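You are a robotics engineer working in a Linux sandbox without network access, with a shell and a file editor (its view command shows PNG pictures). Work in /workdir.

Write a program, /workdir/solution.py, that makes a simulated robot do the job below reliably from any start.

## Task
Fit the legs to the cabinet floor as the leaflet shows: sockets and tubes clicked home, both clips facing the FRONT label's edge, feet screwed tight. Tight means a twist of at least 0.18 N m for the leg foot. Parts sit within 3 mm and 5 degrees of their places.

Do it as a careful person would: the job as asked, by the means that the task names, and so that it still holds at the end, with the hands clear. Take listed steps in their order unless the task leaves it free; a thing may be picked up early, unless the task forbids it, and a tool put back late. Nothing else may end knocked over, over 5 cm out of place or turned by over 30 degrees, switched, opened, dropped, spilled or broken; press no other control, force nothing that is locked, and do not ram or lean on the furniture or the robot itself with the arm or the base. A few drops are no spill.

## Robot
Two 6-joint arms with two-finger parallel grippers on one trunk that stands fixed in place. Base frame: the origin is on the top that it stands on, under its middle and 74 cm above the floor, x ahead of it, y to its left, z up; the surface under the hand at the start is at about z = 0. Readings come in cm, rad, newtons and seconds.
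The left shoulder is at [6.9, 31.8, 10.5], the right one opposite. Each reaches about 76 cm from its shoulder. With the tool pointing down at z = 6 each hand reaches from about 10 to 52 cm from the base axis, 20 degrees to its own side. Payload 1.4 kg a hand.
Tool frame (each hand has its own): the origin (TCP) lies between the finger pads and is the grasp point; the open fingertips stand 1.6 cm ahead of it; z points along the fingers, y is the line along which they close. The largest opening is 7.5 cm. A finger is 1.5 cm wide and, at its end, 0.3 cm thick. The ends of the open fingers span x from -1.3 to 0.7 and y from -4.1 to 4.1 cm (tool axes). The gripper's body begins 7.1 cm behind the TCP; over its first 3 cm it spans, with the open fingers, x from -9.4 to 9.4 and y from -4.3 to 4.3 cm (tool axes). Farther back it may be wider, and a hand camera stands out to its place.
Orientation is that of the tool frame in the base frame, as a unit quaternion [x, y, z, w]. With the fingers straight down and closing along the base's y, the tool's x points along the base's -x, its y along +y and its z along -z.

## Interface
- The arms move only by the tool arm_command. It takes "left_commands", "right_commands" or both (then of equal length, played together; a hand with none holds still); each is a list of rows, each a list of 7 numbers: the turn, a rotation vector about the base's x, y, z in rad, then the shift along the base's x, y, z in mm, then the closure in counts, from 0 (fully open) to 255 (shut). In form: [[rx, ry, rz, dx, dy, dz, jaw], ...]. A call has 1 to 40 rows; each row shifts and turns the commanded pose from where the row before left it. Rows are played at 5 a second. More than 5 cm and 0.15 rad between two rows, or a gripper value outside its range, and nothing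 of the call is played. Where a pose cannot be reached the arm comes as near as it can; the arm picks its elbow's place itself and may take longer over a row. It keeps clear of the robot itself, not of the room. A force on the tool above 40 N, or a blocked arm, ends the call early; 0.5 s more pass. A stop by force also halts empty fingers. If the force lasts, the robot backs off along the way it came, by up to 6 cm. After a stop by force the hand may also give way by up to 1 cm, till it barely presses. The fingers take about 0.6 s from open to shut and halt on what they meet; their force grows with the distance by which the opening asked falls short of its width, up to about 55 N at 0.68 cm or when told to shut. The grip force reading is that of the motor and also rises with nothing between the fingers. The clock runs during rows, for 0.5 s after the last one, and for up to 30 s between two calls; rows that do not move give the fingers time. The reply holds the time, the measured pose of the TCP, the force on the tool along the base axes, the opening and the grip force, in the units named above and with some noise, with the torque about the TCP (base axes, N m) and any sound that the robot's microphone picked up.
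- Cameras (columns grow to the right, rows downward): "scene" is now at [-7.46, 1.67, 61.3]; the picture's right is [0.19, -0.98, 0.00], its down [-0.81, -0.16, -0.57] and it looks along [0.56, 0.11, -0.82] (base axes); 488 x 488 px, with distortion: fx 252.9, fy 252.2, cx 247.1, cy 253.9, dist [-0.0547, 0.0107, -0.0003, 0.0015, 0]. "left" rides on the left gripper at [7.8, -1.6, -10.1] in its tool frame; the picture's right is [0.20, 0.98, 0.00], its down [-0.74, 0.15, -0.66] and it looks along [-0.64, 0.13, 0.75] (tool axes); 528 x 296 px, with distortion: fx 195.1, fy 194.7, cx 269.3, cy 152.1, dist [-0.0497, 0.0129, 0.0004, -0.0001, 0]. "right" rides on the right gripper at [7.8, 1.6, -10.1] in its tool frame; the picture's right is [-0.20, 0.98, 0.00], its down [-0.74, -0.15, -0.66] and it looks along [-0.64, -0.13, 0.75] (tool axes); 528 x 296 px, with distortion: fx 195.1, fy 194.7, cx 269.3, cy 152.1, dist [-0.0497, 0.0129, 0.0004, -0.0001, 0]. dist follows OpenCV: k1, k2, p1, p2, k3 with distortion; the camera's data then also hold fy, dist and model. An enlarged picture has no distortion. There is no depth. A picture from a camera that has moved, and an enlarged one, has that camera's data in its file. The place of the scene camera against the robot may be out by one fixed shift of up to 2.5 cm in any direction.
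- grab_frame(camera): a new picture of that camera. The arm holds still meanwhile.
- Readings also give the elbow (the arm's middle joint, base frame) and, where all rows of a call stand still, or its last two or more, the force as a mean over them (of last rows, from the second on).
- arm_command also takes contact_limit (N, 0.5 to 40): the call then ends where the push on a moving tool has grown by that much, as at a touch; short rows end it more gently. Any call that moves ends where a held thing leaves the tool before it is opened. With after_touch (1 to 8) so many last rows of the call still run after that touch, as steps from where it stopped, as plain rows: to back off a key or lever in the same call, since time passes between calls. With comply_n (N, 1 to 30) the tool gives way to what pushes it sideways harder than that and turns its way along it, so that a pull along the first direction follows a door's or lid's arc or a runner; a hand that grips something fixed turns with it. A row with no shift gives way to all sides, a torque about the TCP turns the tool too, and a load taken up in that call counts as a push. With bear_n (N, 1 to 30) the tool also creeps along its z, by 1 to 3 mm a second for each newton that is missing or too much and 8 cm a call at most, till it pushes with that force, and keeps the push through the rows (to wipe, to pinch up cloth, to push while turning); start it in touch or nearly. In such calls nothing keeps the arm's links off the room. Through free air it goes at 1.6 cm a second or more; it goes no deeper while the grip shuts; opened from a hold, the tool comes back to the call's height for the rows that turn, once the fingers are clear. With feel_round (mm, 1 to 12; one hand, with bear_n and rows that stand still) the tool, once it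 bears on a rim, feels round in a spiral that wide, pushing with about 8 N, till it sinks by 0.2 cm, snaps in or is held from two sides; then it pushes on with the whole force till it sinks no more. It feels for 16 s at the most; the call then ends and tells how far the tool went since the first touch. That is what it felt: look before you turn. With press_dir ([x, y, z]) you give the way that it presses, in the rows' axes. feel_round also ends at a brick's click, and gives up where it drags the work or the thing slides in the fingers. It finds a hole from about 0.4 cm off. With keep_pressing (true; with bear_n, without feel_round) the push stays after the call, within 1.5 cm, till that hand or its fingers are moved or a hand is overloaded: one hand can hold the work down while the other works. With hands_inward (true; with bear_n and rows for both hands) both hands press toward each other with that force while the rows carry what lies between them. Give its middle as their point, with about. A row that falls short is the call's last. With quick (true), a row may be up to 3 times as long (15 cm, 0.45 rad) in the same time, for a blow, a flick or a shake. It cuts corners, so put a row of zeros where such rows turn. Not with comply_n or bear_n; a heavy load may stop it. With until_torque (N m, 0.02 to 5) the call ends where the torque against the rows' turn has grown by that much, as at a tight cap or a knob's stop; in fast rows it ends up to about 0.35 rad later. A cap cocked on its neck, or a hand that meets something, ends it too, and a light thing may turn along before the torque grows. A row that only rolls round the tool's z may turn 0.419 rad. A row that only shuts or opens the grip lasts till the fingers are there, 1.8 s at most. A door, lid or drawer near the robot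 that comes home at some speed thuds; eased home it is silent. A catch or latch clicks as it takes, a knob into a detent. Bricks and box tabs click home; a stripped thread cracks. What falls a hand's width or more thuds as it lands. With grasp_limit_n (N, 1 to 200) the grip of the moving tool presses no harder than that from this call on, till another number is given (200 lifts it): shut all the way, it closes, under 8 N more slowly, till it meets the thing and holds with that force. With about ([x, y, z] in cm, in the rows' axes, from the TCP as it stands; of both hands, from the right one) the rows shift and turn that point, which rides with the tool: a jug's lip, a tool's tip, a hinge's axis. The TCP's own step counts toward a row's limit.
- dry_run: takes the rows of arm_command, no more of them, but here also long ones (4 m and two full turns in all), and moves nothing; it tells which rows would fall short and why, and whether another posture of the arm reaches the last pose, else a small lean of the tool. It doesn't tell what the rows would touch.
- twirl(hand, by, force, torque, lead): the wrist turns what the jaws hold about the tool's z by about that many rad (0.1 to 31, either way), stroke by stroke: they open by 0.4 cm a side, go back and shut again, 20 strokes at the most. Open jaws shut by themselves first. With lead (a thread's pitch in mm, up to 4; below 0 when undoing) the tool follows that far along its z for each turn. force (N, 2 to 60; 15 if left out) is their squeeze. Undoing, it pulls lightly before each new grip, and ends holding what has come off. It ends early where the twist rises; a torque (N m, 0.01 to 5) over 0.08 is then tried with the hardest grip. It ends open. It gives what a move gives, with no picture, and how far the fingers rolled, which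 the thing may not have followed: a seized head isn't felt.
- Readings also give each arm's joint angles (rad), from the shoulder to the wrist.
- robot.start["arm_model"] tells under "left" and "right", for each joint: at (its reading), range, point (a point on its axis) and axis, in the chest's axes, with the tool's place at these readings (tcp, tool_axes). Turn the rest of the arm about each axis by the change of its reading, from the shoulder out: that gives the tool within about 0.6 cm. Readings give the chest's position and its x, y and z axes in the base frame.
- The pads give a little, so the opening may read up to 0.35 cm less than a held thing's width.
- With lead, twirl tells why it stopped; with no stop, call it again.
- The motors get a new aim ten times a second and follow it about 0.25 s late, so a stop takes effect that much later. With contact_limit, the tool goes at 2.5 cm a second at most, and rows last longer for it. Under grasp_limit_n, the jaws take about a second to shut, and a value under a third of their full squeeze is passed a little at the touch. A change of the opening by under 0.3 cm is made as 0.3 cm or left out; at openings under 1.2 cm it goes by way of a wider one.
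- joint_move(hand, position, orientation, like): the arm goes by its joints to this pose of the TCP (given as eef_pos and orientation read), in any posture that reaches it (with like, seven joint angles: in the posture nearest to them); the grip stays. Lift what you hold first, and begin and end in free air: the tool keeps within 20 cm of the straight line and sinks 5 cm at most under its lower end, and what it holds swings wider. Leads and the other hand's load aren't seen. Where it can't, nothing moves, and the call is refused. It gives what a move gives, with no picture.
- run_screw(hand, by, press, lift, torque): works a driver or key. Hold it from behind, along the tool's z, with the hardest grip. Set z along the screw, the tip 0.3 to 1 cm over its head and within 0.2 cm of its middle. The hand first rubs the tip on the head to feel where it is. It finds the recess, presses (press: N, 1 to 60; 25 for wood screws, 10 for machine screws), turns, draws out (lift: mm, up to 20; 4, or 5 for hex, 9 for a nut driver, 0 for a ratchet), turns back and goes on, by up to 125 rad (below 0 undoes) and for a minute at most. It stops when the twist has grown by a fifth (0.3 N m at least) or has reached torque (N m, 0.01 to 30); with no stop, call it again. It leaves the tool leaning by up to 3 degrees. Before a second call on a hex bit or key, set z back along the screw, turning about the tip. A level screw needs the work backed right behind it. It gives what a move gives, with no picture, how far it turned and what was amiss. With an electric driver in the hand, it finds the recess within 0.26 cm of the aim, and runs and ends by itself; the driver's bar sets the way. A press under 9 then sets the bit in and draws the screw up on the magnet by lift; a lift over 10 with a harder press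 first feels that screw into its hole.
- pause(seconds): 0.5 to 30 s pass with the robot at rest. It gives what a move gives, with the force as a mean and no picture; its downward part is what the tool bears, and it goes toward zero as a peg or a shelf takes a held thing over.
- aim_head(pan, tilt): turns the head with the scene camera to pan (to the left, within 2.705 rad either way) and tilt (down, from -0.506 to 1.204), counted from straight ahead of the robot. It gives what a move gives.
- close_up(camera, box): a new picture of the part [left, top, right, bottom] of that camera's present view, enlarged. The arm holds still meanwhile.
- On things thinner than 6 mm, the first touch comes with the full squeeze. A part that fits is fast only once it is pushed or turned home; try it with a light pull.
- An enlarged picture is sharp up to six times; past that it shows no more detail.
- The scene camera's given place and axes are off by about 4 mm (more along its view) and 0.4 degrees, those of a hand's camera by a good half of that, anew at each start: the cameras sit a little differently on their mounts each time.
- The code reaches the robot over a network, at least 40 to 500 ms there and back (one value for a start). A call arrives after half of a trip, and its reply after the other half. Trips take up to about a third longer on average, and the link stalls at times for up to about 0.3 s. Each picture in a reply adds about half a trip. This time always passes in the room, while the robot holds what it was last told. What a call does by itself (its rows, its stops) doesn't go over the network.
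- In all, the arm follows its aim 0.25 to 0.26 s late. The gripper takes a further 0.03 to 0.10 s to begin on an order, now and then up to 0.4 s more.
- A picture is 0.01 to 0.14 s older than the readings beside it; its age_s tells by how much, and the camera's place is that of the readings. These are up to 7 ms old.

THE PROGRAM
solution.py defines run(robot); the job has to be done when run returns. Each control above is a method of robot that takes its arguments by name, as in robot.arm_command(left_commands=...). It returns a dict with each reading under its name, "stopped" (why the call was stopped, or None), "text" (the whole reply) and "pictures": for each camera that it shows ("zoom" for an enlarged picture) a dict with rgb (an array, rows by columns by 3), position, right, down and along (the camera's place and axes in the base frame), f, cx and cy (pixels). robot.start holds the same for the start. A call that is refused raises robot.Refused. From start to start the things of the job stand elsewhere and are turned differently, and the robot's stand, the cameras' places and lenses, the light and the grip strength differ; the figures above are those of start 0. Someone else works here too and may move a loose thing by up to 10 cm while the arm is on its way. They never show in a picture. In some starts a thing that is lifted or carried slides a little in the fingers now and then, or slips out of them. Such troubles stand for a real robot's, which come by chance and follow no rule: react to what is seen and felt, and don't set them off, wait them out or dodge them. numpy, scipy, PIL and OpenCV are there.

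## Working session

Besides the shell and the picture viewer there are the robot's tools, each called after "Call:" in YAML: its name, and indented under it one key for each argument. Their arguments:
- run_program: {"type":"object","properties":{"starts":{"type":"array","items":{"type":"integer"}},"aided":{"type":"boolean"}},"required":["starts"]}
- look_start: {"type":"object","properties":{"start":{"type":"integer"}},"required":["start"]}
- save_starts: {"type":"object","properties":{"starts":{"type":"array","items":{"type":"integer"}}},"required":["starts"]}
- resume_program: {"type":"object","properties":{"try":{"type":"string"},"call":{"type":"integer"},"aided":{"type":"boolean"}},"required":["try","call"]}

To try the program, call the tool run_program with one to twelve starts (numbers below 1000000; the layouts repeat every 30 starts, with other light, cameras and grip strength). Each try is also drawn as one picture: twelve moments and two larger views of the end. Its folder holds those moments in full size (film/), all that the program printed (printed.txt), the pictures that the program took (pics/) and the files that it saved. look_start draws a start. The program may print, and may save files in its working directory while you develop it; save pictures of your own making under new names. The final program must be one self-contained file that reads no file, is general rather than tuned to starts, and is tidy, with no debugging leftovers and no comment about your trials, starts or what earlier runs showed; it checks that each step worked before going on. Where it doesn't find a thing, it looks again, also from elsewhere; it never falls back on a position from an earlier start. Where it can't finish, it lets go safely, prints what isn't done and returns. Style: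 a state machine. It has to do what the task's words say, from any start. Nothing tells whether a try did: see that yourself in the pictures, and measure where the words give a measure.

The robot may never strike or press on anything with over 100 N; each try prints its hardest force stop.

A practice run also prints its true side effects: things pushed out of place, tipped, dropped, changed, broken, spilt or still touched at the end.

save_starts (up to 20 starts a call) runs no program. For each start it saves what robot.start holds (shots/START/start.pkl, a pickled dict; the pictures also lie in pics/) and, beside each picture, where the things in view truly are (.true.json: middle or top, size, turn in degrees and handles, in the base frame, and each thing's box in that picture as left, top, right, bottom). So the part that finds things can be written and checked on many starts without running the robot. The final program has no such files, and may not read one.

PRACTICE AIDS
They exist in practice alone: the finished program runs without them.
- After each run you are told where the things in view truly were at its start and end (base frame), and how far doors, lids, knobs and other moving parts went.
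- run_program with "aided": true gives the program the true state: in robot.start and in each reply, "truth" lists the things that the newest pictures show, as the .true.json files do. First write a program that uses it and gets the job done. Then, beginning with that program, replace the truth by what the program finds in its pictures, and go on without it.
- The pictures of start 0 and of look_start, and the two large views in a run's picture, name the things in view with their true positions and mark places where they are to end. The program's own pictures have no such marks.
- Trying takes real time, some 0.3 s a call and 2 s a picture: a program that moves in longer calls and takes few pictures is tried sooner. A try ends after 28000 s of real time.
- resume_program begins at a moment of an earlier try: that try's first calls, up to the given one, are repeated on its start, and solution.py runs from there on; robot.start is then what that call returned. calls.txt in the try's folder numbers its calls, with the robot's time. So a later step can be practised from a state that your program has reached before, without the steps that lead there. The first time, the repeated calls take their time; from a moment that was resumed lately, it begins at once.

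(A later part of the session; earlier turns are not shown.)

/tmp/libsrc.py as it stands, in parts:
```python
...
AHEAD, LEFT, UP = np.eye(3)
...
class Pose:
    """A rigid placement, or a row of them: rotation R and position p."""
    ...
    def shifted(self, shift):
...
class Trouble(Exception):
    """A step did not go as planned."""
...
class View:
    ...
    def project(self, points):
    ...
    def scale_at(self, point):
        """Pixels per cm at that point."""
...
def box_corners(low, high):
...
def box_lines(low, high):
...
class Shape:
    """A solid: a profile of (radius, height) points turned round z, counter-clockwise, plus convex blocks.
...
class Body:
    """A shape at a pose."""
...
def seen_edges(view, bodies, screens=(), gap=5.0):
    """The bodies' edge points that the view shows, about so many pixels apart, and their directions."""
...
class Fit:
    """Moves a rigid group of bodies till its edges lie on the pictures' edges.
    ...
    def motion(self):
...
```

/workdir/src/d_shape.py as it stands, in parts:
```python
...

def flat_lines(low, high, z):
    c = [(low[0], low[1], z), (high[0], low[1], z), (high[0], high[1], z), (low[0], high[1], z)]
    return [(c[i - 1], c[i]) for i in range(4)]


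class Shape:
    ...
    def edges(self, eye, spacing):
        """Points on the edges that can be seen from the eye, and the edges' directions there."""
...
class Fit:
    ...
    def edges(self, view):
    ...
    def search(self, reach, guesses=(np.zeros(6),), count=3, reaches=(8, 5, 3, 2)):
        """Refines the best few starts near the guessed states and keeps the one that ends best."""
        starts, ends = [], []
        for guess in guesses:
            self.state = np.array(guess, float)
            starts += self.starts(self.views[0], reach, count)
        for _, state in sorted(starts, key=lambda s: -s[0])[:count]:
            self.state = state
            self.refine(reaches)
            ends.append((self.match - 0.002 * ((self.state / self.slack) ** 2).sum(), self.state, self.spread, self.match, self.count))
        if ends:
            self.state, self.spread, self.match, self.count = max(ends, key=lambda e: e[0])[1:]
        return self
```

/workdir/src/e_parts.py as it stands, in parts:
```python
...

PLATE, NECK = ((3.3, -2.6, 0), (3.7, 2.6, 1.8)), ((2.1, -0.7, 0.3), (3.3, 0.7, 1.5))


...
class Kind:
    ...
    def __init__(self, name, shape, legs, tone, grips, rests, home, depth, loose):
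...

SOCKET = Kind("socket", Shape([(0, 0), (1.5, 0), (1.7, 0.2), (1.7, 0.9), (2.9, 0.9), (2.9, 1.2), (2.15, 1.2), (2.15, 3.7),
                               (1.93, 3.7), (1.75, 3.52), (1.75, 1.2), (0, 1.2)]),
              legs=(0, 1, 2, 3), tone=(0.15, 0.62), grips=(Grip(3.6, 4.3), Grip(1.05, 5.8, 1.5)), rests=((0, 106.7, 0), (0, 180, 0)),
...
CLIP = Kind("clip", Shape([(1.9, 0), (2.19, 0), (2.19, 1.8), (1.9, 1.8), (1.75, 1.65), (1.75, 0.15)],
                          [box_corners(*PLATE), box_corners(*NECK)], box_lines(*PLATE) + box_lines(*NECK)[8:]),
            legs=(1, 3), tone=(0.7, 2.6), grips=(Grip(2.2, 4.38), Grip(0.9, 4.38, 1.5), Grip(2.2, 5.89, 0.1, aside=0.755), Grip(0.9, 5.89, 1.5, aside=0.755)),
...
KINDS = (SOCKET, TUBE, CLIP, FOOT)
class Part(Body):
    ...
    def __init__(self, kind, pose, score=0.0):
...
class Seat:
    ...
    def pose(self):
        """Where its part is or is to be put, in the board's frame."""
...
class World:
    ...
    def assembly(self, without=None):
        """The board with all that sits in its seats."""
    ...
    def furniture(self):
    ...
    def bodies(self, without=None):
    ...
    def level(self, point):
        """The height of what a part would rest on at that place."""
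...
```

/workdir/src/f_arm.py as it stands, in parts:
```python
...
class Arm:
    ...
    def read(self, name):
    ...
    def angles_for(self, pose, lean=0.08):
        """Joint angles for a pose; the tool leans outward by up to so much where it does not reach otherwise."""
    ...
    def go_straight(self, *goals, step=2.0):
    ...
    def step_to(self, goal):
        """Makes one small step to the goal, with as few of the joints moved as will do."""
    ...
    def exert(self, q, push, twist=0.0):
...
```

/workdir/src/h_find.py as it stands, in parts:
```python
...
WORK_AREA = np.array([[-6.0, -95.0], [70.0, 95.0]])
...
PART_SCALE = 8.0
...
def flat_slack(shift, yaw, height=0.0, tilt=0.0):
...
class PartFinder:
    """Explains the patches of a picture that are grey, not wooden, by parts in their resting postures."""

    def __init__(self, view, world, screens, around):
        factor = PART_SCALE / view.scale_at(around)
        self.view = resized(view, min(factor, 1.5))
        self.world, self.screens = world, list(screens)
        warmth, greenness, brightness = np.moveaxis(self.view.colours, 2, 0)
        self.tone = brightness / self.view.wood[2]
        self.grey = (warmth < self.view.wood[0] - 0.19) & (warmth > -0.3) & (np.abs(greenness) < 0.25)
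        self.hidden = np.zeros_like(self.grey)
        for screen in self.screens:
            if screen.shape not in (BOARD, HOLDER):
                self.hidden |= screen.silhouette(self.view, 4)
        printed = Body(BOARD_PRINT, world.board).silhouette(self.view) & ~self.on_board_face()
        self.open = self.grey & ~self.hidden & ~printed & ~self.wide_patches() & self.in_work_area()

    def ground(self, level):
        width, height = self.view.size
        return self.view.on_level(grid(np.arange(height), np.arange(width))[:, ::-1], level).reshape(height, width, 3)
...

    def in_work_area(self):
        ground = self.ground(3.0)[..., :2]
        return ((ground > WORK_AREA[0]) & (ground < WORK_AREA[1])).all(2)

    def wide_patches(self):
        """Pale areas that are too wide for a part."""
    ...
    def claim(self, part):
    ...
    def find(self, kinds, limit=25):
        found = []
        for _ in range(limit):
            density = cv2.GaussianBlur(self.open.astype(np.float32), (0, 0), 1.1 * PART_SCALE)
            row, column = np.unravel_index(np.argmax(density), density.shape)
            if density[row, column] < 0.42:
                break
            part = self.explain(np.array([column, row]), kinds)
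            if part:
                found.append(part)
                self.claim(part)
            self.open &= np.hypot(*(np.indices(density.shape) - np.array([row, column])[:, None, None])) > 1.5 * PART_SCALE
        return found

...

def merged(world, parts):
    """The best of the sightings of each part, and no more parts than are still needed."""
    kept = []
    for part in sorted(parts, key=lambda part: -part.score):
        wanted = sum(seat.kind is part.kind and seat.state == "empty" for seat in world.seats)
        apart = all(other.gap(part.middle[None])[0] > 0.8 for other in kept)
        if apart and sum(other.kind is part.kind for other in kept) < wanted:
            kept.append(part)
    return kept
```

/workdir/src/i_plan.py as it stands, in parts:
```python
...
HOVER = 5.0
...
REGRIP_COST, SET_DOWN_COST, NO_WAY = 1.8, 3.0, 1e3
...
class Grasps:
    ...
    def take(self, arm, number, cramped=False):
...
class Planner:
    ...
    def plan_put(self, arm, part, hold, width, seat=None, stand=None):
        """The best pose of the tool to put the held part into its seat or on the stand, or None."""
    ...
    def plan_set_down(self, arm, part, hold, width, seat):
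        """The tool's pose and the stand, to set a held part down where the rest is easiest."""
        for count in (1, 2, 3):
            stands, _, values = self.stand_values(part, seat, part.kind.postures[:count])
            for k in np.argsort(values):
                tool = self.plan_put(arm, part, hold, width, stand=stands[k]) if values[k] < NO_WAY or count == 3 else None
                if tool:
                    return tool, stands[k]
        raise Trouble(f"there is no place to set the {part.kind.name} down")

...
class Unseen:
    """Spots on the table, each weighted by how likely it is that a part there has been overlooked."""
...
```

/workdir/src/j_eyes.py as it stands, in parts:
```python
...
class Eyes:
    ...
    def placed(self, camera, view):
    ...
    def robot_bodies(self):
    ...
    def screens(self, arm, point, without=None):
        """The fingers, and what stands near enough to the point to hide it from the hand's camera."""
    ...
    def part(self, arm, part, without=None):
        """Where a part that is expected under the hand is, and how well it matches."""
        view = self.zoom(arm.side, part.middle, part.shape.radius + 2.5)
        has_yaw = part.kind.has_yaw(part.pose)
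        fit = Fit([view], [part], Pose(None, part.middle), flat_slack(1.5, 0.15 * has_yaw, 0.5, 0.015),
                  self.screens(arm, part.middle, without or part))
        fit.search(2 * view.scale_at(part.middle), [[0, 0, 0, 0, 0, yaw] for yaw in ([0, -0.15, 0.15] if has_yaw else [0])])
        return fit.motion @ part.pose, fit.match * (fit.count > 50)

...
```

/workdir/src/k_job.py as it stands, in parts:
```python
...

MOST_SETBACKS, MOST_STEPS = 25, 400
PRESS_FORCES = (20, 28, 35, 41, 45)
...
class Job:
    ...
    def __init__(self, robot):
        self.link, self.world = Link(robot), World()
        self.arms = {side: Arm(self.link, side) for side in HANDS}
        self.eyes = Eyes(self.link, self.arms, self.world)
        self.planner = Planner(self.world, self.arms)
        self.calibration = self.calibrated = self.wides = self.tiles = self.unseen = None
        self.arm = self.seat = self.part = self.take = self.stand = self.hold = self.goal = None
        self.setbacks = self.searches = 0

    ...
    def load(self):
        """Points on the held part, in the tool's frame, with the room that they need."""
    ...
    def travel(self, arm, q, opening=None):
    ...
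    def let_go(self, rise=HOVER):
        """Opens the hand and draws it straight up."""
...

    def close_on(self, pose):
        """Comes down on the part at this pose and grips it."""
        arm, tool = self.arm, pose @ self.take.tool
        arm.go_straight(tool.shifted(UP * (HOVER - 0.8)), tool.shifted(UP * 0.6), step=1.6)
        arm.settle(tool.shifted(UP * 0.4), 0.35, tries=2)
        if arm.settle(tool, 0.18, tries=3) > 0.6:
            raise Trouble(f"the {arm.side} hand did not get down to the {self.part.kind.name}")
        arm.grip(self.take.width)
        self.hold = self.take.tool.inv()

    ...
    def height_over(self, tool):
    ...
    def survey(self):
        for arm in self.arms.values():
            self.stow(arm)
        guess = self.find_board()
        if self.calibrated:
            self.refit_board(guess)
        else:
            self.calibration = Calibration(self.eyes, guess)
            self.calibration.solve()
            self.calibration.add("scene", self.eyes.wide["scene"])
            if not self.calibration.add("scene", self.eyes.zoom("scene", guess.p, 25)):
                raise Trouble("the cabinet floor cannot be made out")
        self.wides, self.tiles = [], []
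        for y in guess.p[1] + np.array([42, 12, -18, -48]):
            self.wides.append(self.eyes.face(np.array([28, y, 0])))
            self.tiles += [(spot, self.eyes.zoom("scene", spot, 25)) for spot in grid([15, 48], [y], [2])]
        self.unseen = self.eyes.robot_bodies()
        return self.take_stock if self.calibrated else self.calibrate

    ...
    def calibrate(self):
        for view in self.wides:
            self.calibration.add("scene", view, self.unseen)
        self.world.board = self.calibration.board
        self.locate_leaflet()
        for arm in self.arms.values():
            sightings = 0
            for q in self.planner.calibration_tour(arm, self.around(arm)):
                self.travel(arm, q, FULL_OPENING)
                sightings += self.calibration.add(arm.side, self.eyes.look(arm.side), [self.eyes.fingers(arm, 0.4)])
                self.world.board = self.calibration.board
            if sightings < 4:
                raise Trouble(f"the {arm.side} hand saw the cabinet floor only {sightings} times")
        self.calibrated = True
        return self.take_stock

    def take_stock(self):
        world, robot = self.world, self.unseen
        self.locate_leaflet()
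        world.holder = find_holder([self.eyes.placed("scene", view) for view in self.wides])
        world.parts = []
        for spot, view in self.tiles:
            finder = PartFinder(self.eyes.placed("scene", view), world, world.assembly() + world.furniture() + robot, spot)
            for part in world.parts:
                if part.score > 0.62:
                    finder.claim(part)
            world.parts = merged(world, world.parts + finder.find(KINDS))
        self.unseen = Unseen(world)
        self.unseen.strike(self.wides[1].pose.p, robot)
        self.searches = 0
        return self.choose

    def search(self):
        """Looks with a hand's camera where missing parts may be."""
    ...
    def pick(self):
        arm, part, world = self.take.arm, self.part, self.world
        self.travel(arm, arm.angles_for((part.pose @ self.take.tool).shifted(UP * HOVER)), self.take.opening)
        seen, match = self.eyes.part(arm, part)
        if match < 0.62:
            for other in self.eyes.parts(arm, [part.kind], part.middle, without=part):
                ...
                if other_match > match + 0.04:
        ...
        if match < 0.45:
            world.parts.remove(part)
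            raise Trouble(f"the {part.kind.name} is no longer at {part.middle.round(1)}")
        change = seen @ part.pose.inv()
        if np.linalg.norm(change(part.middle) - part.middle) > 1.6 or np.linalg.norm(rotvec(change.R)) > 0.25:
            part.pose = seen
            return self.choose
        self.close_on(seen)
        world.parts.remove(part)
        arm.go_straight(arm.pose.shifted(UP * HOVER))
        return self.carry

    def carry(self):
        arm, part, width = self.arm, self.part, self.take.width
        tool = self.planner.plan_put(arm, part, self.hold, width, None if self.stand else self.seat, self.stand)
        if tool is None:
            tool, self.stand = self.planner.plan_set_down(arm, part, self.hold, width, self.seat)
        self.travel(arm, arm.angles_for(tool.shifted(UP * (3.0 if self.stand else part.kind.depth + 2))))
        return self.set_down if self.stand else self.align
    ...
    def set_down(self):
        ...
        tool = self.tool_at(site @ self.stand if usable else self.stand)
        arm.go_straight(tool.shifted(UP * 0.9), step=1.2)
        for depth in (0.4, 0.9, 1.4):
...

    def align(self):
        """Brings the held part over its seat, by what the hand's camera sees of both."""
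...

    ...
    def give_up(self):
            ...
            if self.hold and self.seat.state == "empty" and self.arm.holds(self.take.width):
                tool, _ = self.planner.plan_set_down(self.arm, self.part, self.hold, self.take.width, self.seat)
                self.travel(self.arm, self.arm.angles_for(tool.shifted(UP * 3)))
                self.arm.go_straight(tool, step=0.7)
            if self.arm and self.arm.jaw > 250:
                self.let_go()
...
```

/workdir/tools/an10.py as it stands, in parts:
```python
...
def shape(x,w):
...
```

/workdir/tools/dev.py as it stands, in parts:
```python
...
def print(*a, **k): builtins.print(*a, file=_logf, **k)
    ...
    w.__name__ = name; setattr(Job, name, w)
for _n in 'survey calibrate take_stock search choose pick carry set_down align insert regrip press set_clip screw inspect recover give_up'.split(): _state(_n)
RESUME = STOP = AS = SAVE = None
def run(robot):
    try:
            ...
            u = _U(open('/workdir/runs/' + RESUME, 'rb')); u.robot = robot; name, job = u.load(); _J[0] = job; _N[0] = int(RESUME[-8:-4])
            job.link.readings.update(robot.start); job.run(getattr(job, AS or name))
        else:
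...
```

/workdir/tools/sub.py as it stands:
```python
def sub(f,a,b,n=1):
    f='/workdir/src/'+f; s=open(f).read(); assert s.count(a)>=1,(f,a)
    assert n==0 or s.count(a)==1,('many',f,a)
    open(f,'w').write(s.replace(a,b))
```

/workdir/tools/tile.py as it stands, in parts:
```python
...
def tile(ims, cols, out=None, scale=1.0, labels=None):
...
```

View /workdir/view/a.png

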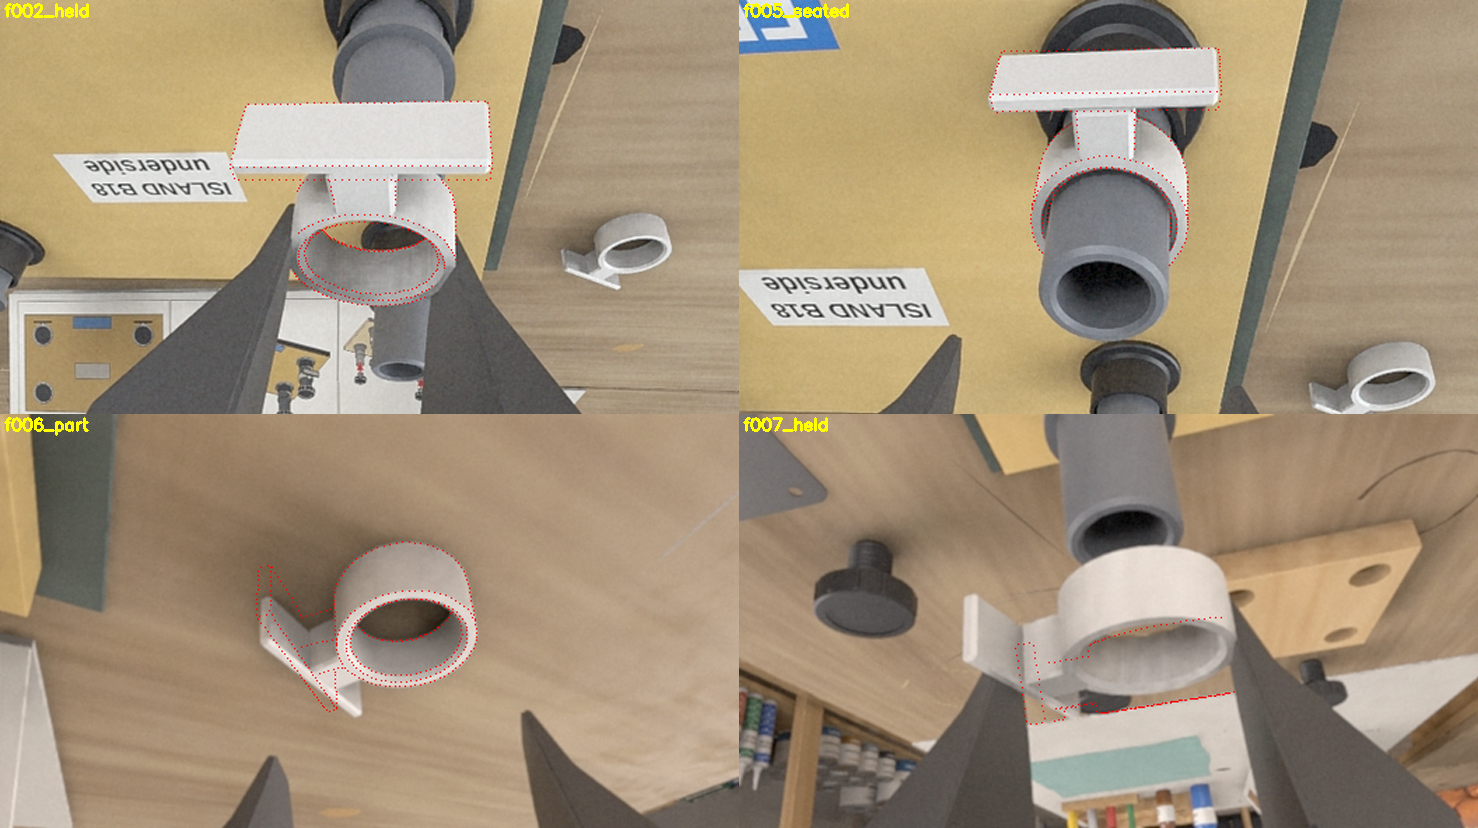

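```bash
cd /workdir/tools; cat >> lib.py <<'E'
_G=globals()
class _U(pickle.Unpickler):
    def find_class(s,m,n): return _G[n] if n in _G and not m.startswith(('numpy','builtins')) else super().find_class(m,n)
    def persistent_load(s,n): return None if n=='robot' else eval(n,_G)
def unp(pattern):
    return _U(open(sorted(glob.glob('/workdir/runs/'+pattern))[0],'rb')).load()
def crop(view,bodies,screens=(),size=700,r=None,dots=True,gamma=0.6):
    b=bodies[0]; c=view.project(b.middle); r=r or b.shape.radius*view.scale_at(b.middle)*1.05; k=size/2/r
    M=np.array([[k,0,size/2-k*c[0]],[0,k,size/2-k*c[1]]])
    im=cv2.warpAffine((255*(view.rgb[...,::-1]/255.)**gamma).astype(np.uint8),M,(size,size),flags=cv2.INTER_CUBIC)
    if dots:
        p,d=seen_edges(view,bodies,screens,5)
        for u in view.project(p)@M[:,:2].T+M[:,2]: cv2.circle(im,(int(round(u[0])),int(round(u[1]))),1,(0,0,255),-1)
    return im
E
cat > _a.py <<'E'
from lib import *
ims=[]
for n in ('022*/f001*pkl','022*/f002*pkl','025*/f005*pkl','025*/f009*pkl'):
    V,B,S=unp(n); ims.append(crop(V[0],B,S))
tile(ims,2,'../view/a.png')
E
python3 _a.py
```

```text
(no output)
```

View /workdir/view/a.png

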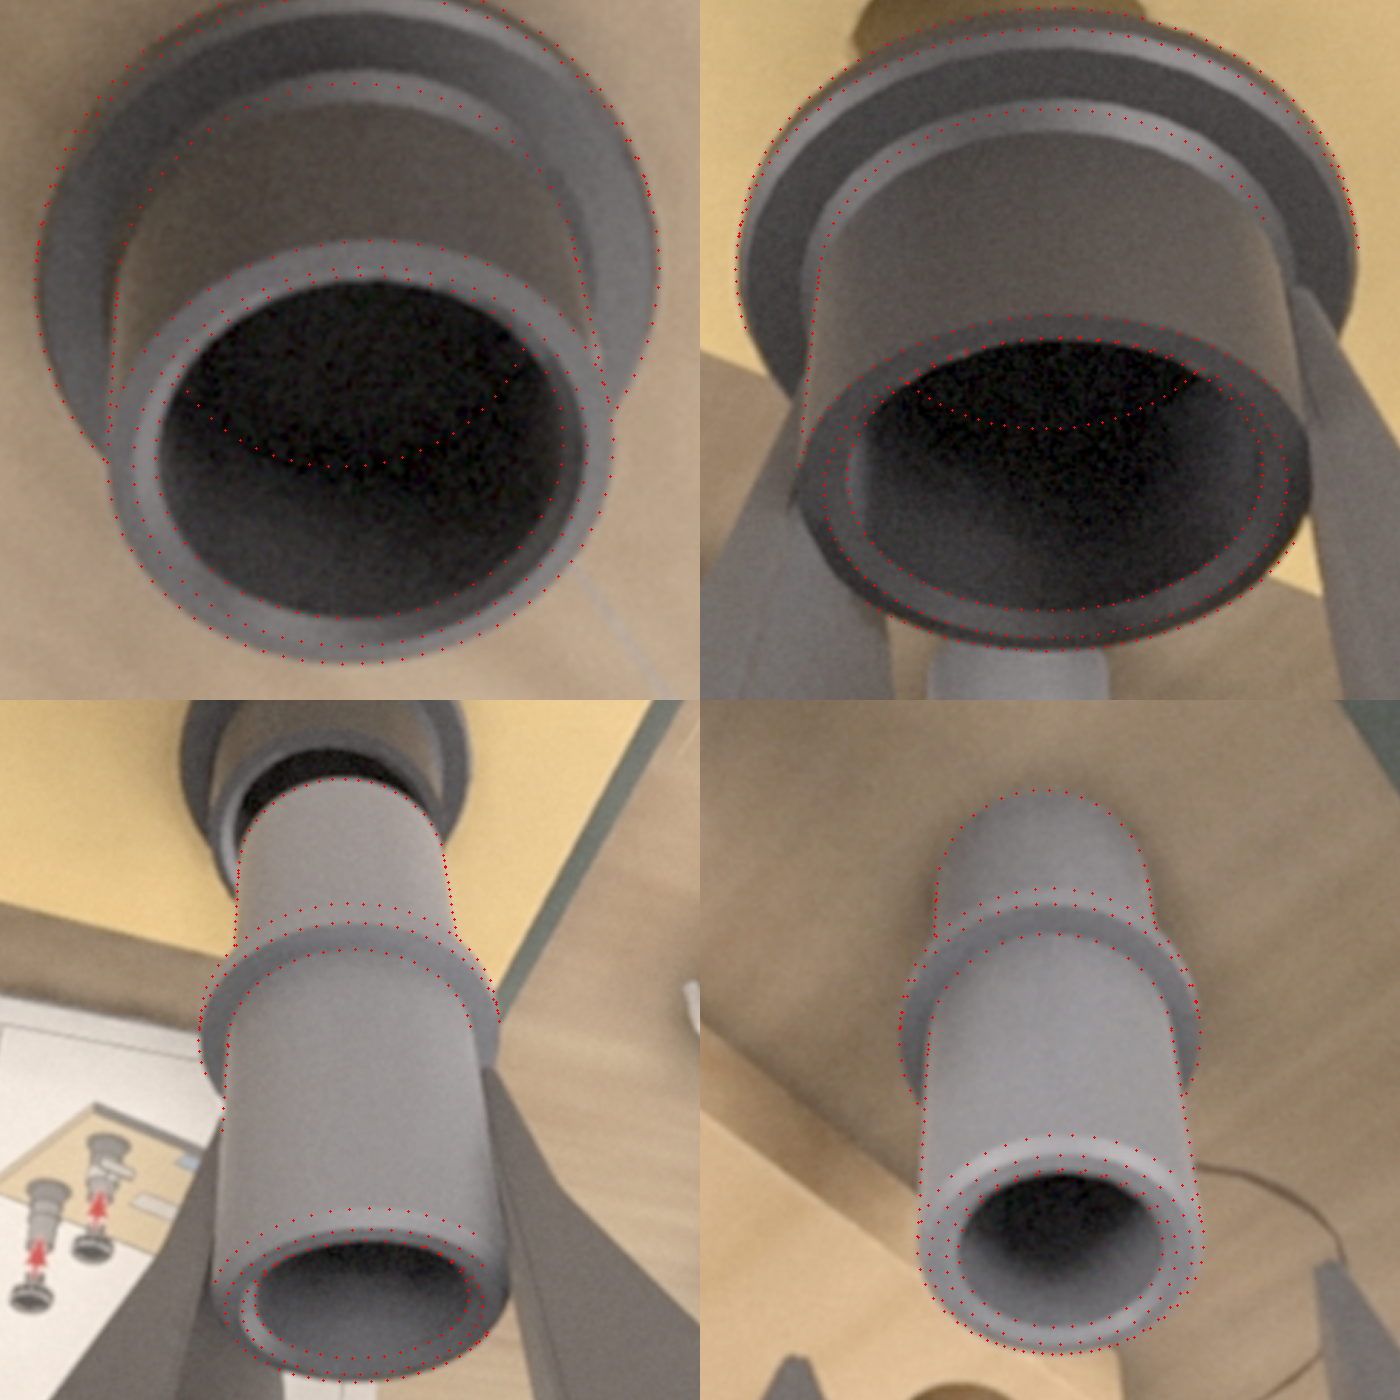

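```bash
cd /workdir/tools; cat > refine.py <<'E'
from lib import *
from scipy.optimize import minimize
def refine(make,x0,names,slack=[.3,.3,.3,.03,.03,.03],step=.05):
    D=[unp(n) for n in names]
    D=[[V[0],B[0].pose,S] for V,B,S in D]
    def score(x,keep=False):
        sh=make(x); tot=0; ms=[]
        for d in D:
            f=Fit([d[0]],[Body(sh,d[1])],d[1],slack,d[2]).refine((4,2,2)); tot+=f.match; ms.append(round(f.match,2))
            if keep: d[1]=f.motion@d[1]
        return (tot/len(D),ms) if keep else tot/len(D)
    x=np.array(x0,float); best,ms=score(x,True); best,ms=score(x,True); print(best,ms)
    for st in (step,step/2,step/2):
        for i in range(len(x)):
            for s in (st,-st):
                moved=False
                while True:
                    y=x.copy(); y[i]+=s; v=score(y)
                    if v>best+1e-4: x,best,moved=y,v,True
                    else: break
                if moved: break
        best,ms=score(x,True); print(x,best,ms,flush=True)
    tile([crop(d[0],[Body(make(x),d[1])],d[2]) for d in D[:4]],2,'../view/a.png')
    return x
if __name__=='__main__':
    def sock(x):
        return Shape([(0,0),(1.5,0),(1.7,.2),(1.7,.9),(2.9,x[7]),(2.9,x[0]),(x[1],x[2]),(x[3],x[2]),(2.15,x[4]),(2.15,3.7),(x[5],3.7),(1.75,x[6]),(1.75,1.2),(0,1.2)])
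    refine(sock,[1.15,2.75,1.3,2.3,1.45,1.93,3.52,.9],['022*/f001*pkl','022*/f002*pkl','022*/f004*pkl','025*/f001*pkl'])
    def clip(x):
        P,N=((x[0],-x[2],0),(x[1],x[2],1.8)),((2.1,-x[3],x[4]),(x[0],x[3],1.8-x[4]))
        return Shape([(x[6],0),(x[5],0),(x[5],1.8),(x[6],1.8),(1.75,1.8-x[7]),(1.75,x[7])],[box_corners(*P),box_corners(*N)],box_lines(*P)+box_lines(*N)[8:])
    import shutil; shutil.copy('../view/a.png','../view/b.png')
    refine(clip,[3.3,3.7,2.6,.7,.3,2.19,1.9,.15],['027*/f001*pkl','027*/f002*pkl','027*/f005*pkl','025*/f020*pkl'])
E
time python3 refine.py
```

```text
0.6718433173319316 [0.66, 0.67, 0.69, 0.67]
[1.2  2.8  1.3  2.3  1.5  1.93 3.52 0.9 ] 0.7419734482262234 [0.71, 0.75, 0.76, 0.74]
[1.175 2.8   1.275 2.3   1.5   1.93  3.52  0.9  ] 0.7493890312961988 [0.7, 0.76, 0.78, 0.75]
[1.15  2.8   1.275 2.3   1.5   1.93  3.52  0.875] 0.752480127052326 [0.7, 0.77, 0.78, 0.76]
0.7472915213009782 [0.76, 0.7, 0.77, 0.77]
[3.35 3.75 2.55 0.75 0.3  2.19 1.9  0.15] 0.755809163784589 [0.82, 0.64, 0.74, 0.82]
[3.35  3.75  2.575 0.725 0.275 2.19  1.9   0.15 ] 0.7605115727327588 [0.82, 0.66, 0.74, 0.82]
[3.35  3.75  2.575 0.725 0.275 2.19  1.9   0.15 ] 0.7604954069627448 [0.82, 0.66, 0.74, 0.82]
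real	0m8.808s
user	0m8.501s
sys	0m0.141s
```

View /workdir/view/a.png

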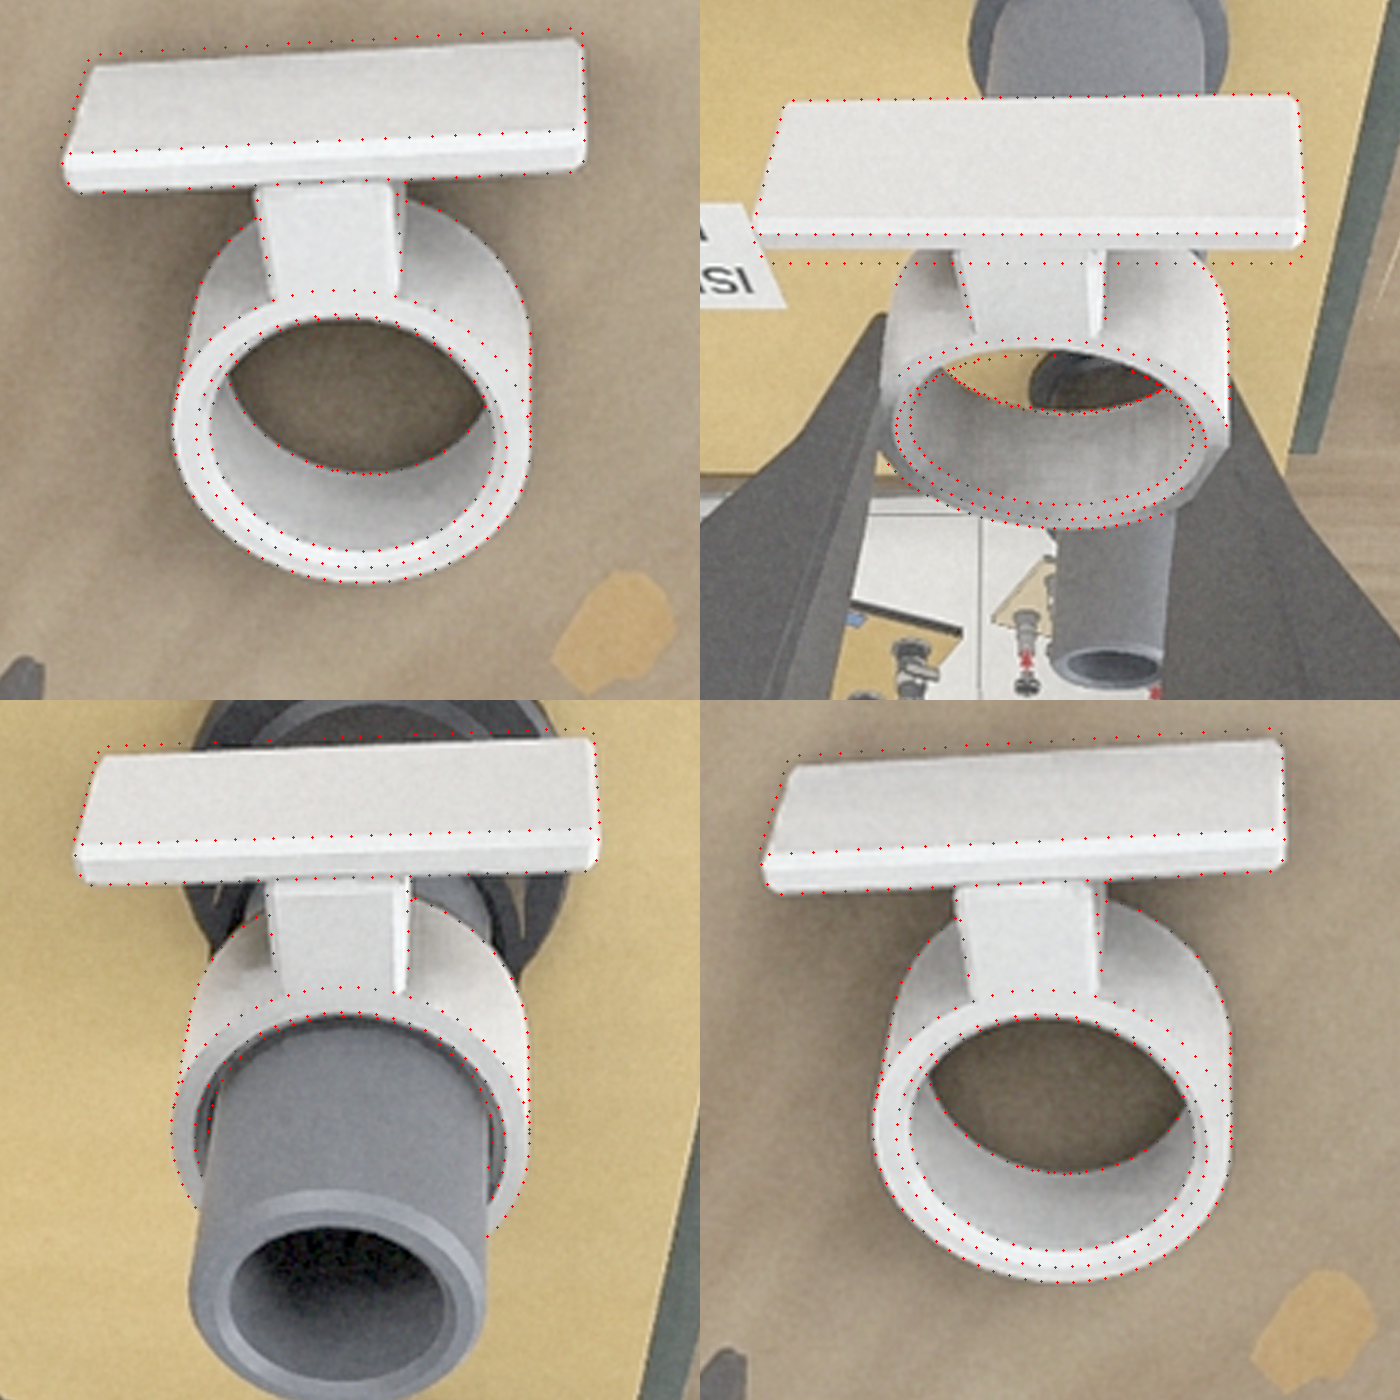

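```bash
cd /workdir/tools; python3 - <<'E'
from sub import sub
sub('d_shape.py','''def flat_lines(''','''def bevelled_lines(low, high, bevel):
    """The edges of a box whose edges are cut off: the outlines of its six faces."""
    lines = []
    for axis in np.eye(3):
        inset = bevel * (1 - axis)
        lines += [(a, b) for a, b in box_lines(low + inset, high - inset) if (a - b) @ axis == 0]
    return np.array(lines)


def flat_lines(''')
E
cat > _a.py <<'E'
from refine import *
def clip(x):
    P=bevelled_lines((x[0],-x[2],0),(x[1],x[2],1.8),x[8]); N=bevelled_lines((2.0,-x[3],x[4]),(x[0]+.1,x[3],1.8-x[4]),x[8])
    N=N[N[:,0,0]!=N[:,1,0]]
    return Shape([(x[6],0),(x[5],0),(x[5],1.8),(x[6],1.8),(1.75,1.8-x[7]),(1.75,x[7])],[P.reshape(-1,3),N.reshape(-1,3)],np.vstack([P,N]))
refine(clip,[3.3,3.7,2.6,.75,.3,2.19,1.9,.15,.08],['027*/f001*pkl','027*/f002*pkl','027*/f005*pkl','025*/f020*pkl'],step=.03)
E
python3 _a.py
```

```text
0.810164655732554 [0.84, 0.76, 0.79, 0.84]
[3.3  3.7  2.6  0.78 0.33 2.19 1.9  0.15 0.08] 0.8112216057411427 [0.85, 0.77, 0.79, 0.84]
[3.315 3.7   2.6   0.78  0.315 2.19  1.9   0.15  0.095] 0.8157030954396896 [0.85, 0.79, 0.78, 0.85]
[3.3   3.715 2.615 0.78  0.33  2.19  1.9   0.165 0.095] 0.8259039549031538 [0.86, 0.78, 0.81, 0.86]
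```

View /workdir/view/a.png

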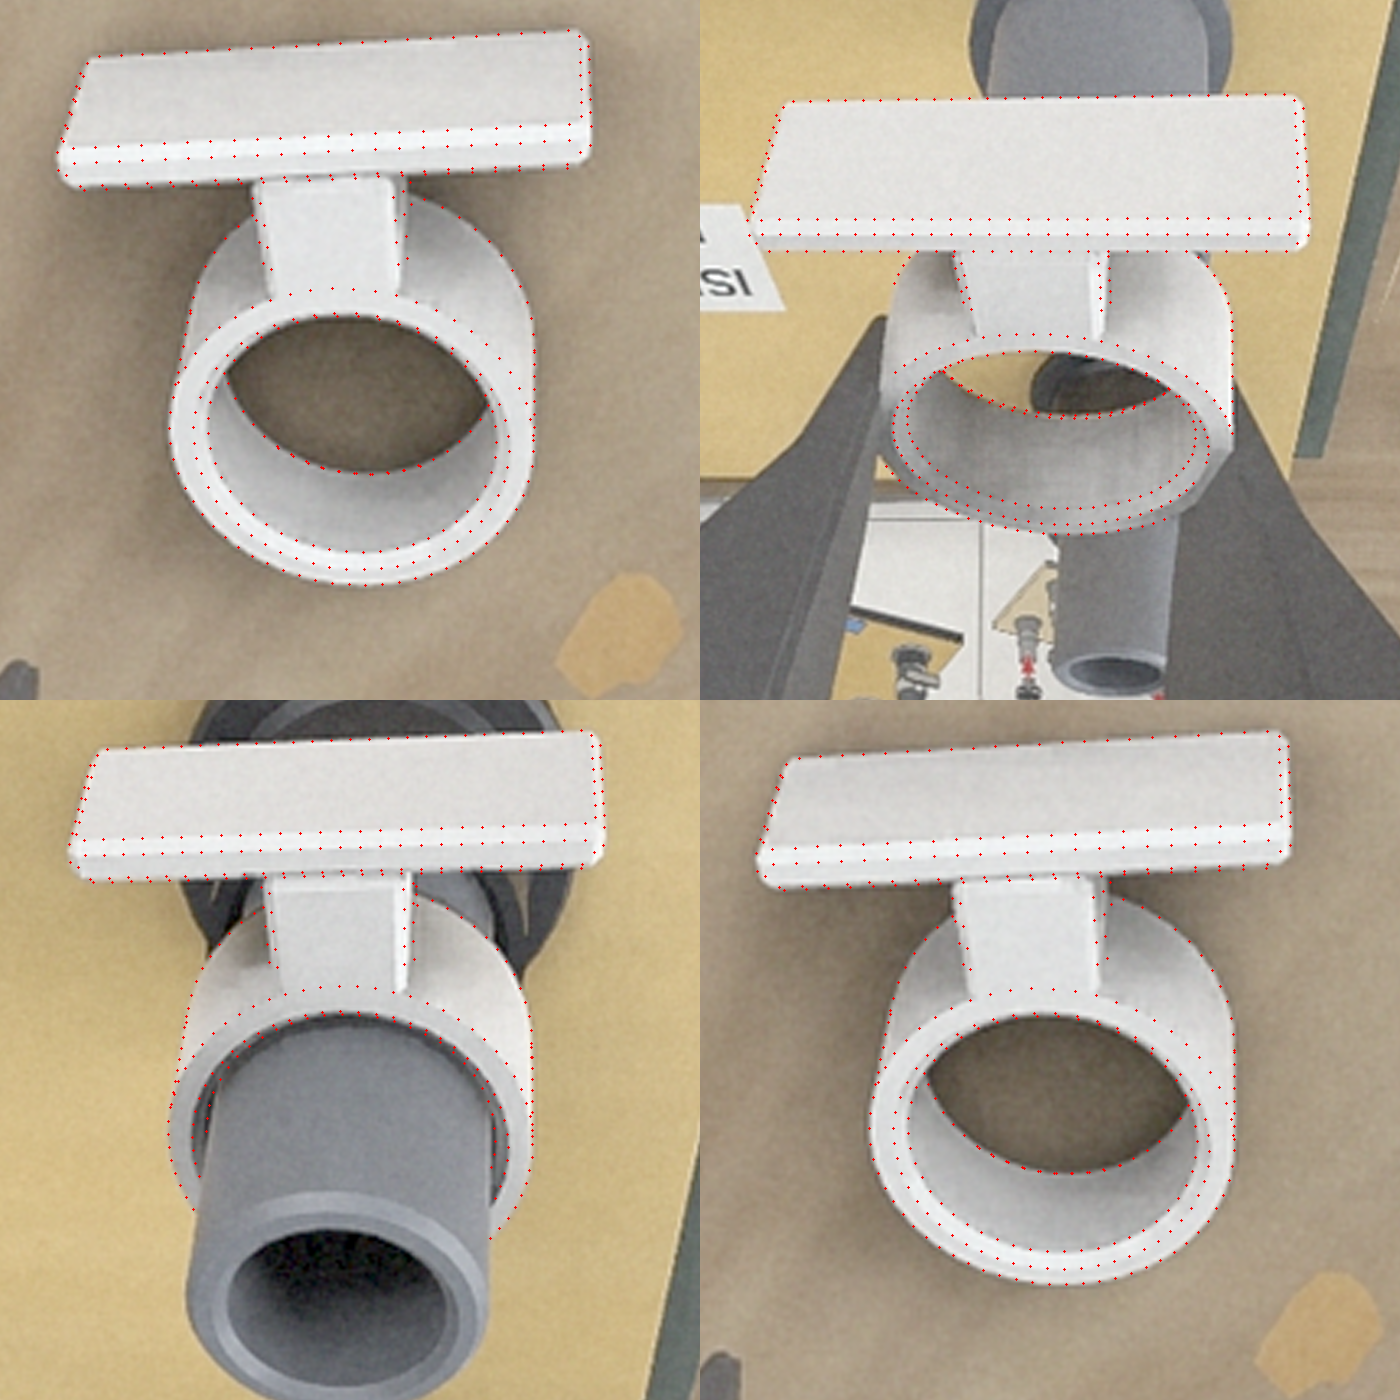

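```bash
cd /workdir/tools; python3 - <<'E'
from sub import sub
sub('e_parts.py','''PLATE, NECK = ((3.3, -2.6, 0), (3.7, 2.6, 1.8)), ((2.1, -0.7, 0.3), (3.3, 0.7, 1.5))
''','''PLATE, NECK = ((3.3, -2.6, 0), (3.7, 2.6, 1.8)), ((2.0, -0.8, 0.3), (3.4, 0.8, 1.5))
PLATE_LINES, NECK_LINES = bevelled_lines(*PLATE, 0.09), bevelled_lines(*NECK, 0.09)
''')
sub('e_parts.py','''[box_corners(*PLATE), box_corners(*NECK)], box_lines(*PLATE) + box_lines(*NECK)[8:]),''','''[PLATE_LINES.reshape(-1, 3), NECK_LINES.reshape(-1, 3)],
                          [*PLATE_LINES, *(line for line in NECK_LINES if line[0, 0] != line[1, 0])]),''')
sub('e_parts.py','''(2.9, 0.9), (2.9, 1.2), (2.15, 1.2), (2.15, 3.7),
                               (1.93, 3.7),''','''(2.9, 0.9), (2.9, 1.18), (2.8, 1.29), (2.3, 1.29),
                               (2.15, 1.5), (2.15, 3.7), (1.93, 3.7),''')
sub('d_shape.py','''        """Refines the best few starts near the guessed states and keeps the one that ends best."""
        starts, ends = [], []
''','''        """Refines the best few starts near the guessed states and keeps the one that ends best.
        An end that shows much less of the bodies than was expected counts as a worse match."""
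        starts, ends, expected = [], [], sum(len(self.edges(view)[0]) for view in self.views)
''')
sub('d_shape.py','''            self.refine(reaches)
            ends''','''            self.refine(reaches)
            self.match *= min(1.0, 1.25 * self.count / max(expected, 1)) ** 0.5
            ends''')
sub('j_eyes.py','''        fit = Fit([view], [part], Pose(None, part.middle), flat_slack(1.5, 0.15 * has_yaw, 0.5, 0.015),
                  self.screens(arm, part.middle, without or part))
        fit.search(2 * view.scale_at(part.middle), [[0, 0, 0, 0, 0, yaw] for yaw in ([0, -0.15, 0.15] if has_yaw else [0])])
''','''        fit = Fit([view], [part], Pose(None, part.middle), flat_slack(1.5, 0.4 * has_yaw, 0.5, 0.015),
                  self.screens(arm, part.middle, without or part))
        yaws = np.arange(-0.63, 0.64, 0.09) if has_yaw else [0]
        fit.search(2 * view.scale_at(part.middle), [[0, 0, 0, 0, 0, yaw] for yaw in yaws], count=6 if has_yaw else 3)
''')
sub('h_find.py','''    def __init__(self, view, world, screens, around):
''','''    def __init__(self, view, world, screens, around, area=WORK_AREA):
''')
sub('h_find.py','''& ~self.wide_patches() & self.in_work_area()
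''','''& ~self.wide_patches()
        ground = self.ground(3.0)[..., :2]
        self.searched = ((ground > area[0]) & (ground < area[1])).all(2)
''')
sub('h_find.py','''    def in_work_area(self):
        ground = self.ground(3.0)[..., :2]
        return ((ground > WORK_AREA[0]) & (ground < WORK_AREA[1])).all(2)

''','')
sub('h_find.py','''(0, 0), 1.1 * PART_SCALE)
''','''(0, 0), 1.1 * PART_SCALE) * self.searched
''')
sub('h_find.py','''            self.open &= np.hypot(*(np.indices(density.shape) - np.array([row, column])[:, None, None])) > 1.5 * PART_SCALE
''','''            self.open &= np.hypot(*(np.indices(density.shape) - np.array([row, column])[:, None, None])) > 1.5 * PART_SCALE
''')
sub('h_find.py','''def merged(world''','''def find_parts(tiles, world, screens):
    """The parts on a survey's tiles, each a spot and a view. Each tile answers for the area that is nearest to its spot."""
    spots, parts = np.array([spot[:2] for spot, _ in tiles]), []
    for spot, view in tiles:
        halfway, offset = (spots + spot[:2]) / 2, spots - spot[:2]
        area = np.where(offset < -1, halfway, WORK_AREA[0]).max(0), np.where(offset > 1, halfway, WORK_AREA[1]).min(0)
        finder = PartFinder(view, world, screens, spot, (area[0] - 1, area[1] + 1))
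        for part in parts:
            if part.score > 0.62:
                finder.claim(part)
        parts = merged(world, parts + finder.find(KINDS))
    return parts


def merged(world''')
s=open('../src/k_job.py').read()
a=s.index('        world.parts = []\n'); b=s.index('        self.unseen = Unseen(world)')
s=s[:a]+'''        tiles = [(spot, self.eyes.placed("scene", view)) for spot, view in self.tiles]
        world.parts = find_parts(tiles, world, world.assembly() + world.furniture() + robot)
'''+s[b:]
open('../src/k_job.py','w').write(s)
sub('k_job.py','''        world, robot = self.world, self.unseen
''','''        world, robot = self.world, self.robot_in_survey
''')
sub('k_job.py','''        self.unseen = self.eyes.robot_bodies()
''','''        self.robot_in_survey = self.eyes.robot_bodies()
''')
sub('k_job.py','''view, self.unseen)''','''view, self.robot_in_survey)''')
sub('k_job.py','''self.wides = self.tiles = self.unseen = None''','''self.wides = self.tiles = self.robot_in_survey = self.unseen = None''')
sub('k_job.py','''self.hold = self.goal = None
        self.setbacks = self.searches = 0''','''self.hold = self.origin = self.goal = None
        self.setbacks = self.searches = self.carries = 0''')
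sub('k_job.py','''        world.parts.remove(part)
        arm.go_straight(arm.pose.shifted(UP * HOVER))
        return self.carry

    def carry(self):
        arm, part, width = self.arm, self.part, self.take.width
        tool = self.planner.plan_put(arm, part, self.hold, width, None if self.stand else self.seat, self.stand)
        if tool is None:
            tool, self.stand = self.planner.plan_set_down(arm, part, self.hold, width, self.seat)
''','''        world.parts.remove(part)
        self.origin, self.carries = arm.pose, 0
        arm.go_straight(arm.pose.shifted(UP * HOVER))
        return self.carry

    def carry(self):
        """Takes the held part over its seat, or over a stand where it can be taken anew."""
        arm, part, width = self.arm, self.part, self.take.width
        self.carries += 1
        if self.carries > MOST_CARRIES:
            return self.put_back
        tool = self.planner.plan_put(arm, part, self.hold, width, None if self.stand else self.seat, self.stand)
        if tool is None:
            tool, self.stand = self.planner.plan_set_down(arm, part, self.hold, width, self.seat)
        if tool is None:
            return self.put_back
''')
sub('k_job.py','MOST_SETBACKS, MOST_STEPS = 25, 400','MOST_SETBACKS, MOST_STEPS, MOST_CARRIES = 25, 400, 4')
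sub('i_plan.py','''        raise Trouble(f"there is no place to set the {part.kind.name} down")''','''        return None, None''')
sub('i_plan.py','''to set a held part down where the rest is easiest."""
        for count in (1, 2, 3):''','''to set a held part down where the rest is easiest; or two Nones."""
        for count in (1, 2):''')
sub('i_plan.py','''if values[k] < NO_WAY or count == 3 else None''','''if values[k] < NO_WAY else None''')
s=open('../src/k_job.py').read()
a=s.index('        arm.go_straight(tool.shifted(UP * 0.9), step=1.2)'); b=s.index('    def align(self):')
s=s[:a]+'''        self.put_down(tool)
        part.pose, self.stand = self.stand, None
        self.world.parts.append(part)
        return self.choose

    def put_back(self):
        """Lets a part that cannot be placed as it is held down where it came from."""
        lowest = (self.origin @ self.hold)(self.part.shape.corners)[:, 2].min()
        tool = self.origin.shifted(UP * (self.world.level(self.origin.p) - lowest))
        self.travel(self.arm, self.arm.angles_for(tool.shifted(UP * 3.0)))
        self.put_down(tool)
        return self.survey

'''+s[b:]
s=s.replace('''    def close_on(self, pose):''','''    def put_down(self, tool):
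        """Lowers the held part, near this pose of the tool, till it bears on something, and lets go."""
        arm = self.arm
        arm.go_straight(tool.shifted(UP * 0.8), step=1.2)
        for height in np.arange(0.4, -1.3, -0.3):
            arm.step_to(tool.shifted(UP * height))
            if height < 0.2 and self.height_over(tool) > height + 0.25:
                break
        arm.exert(arm.angles, 0.0)
        self.let_go()

    def close_on(self, pose):''')
a=s.index('                tool, _ = self.planner.plan_set_down'); b=s.index('            if self.arm and self.arm.jaw > 250')
s=s[:a]+'                self.put_back()\n'+s[b:]
open('../src/k_job.py','w').write(s)
s=open('dev.py').read()
s=s.replace("carry set_down align","carry set_down put_back align").replace("job.link.readings.update(robot.start);","job.link.readings.update(robot.start); job.__dict__ = {'origin': None, 'carries': 0, **job.__dict__};")
open('dev.py','w').write(s)
E
cat tfind.py
```

```text
from truth import *
K=kins(); NM={'leg socket':SOCKET,'leg tube':TUBE,'leg foot':FOOT,'toe kick clip':CLIP}
starts=[int(a) for a in sys.argv[1:]] or (0,2,3,10,12,15,17,18)
for s in starts:
    V,T,board,f=load(s); W=World(); t0=time.time()
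    wides=[v for t,v,e in V if t=='wide']; raw=[View(e['pic']) for t,v,e in V if t=='wide']
    g=guess_board(map_of(raw,2.)); t1=time.time(); W.board=board
    W.holder=find_holder(wides); t2=time.time(); W.leaflet=find_leaflet(V[1][1],board); t3=time.time()
    print(s,'board',g and (g.p,round(g.yaw,3)),'holder',W.holder and (W.holder.p-board.p,round(W.holder.yaw,2)),'leaflet',W.leaflet and (W.leaflet.p-board.p,round(W.leaflet.yaw,3)),'%.1f %.1f %.1f'%(t1-t0,t2-t1,t3-t2))
    ims=[]; allp=[]
    for tag,v,e in V:
        if tag!='tile': continue
        robot=POLE[:2]+[b for h in HANDS for b in arm_base(K[h])+arm_links(K[h],K[h].from_reading(e['read'][h+'_joint angles']))]+[Body(gripper_shape(7.5,.5),readpose(e,h)) for h in HANDS]
        t0=time.time(); F=PartFinder(v,W,W.assembly()+W.furniture()+robot,v.on_level(v.size/2,0)); [F.claim(p) for p in W.parts if p.score>0.6]; op=F.open.copy(); parts=F.find(KINDS); W.parts=merged(W,W.parts+parts)
        im=draw(v,parts); o=cv2.resize(op.astype(np.uint8),im.shape[1::-1],interpolation=0)>0; im[o,1]=np.minimum(255,im[o,1].astype(int)+40); ims.append(im)
        out=[]
        for p in parts:
            t=min([t for t in T if t['name'] in NM],key=lambda t:np.linalg.norm(p.middle-t['centre'])); d=np.linalg.norm(p.middle-t['centre']); tilt=np.degrees(np.arccos(np.clip(p.pose.axis[2],-1,1)))
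            ok=NM[t['name']] is p.kind and d<1.3 and abs(tilt-t['tilt'])<10
            if ok and p.kind is CLIP: ok=abs(wrap(p.pose.yaw-np.radians(t['yaw']-90)))<.2
            if ok: t['seen']=max(t.get('seen',0),p.score)
            out.append('%s%s %.2f/%.1f'%('' if ok else '**',p.kind.name,p.score,d)+('' if ok else ' %s tilt %d'%(p.middle.round(),tilt)))
        print('   %.1fs'%(time.time()-t0),', '.join(out))
    print('  final',len(W.parts),[(p.kind.name,round(p.score,2),round(min(np.linalg.norm(p.middle-t['centre']) for t in T),1)) for p in W.parts if p.score<.58])
    print('  missed',[(t['name'],t['centre'],t['tilt']) for t in T if t['name'] in NM and 'seen' not in t])
    tile(ims,4,'../view/a.png',0.9)
```

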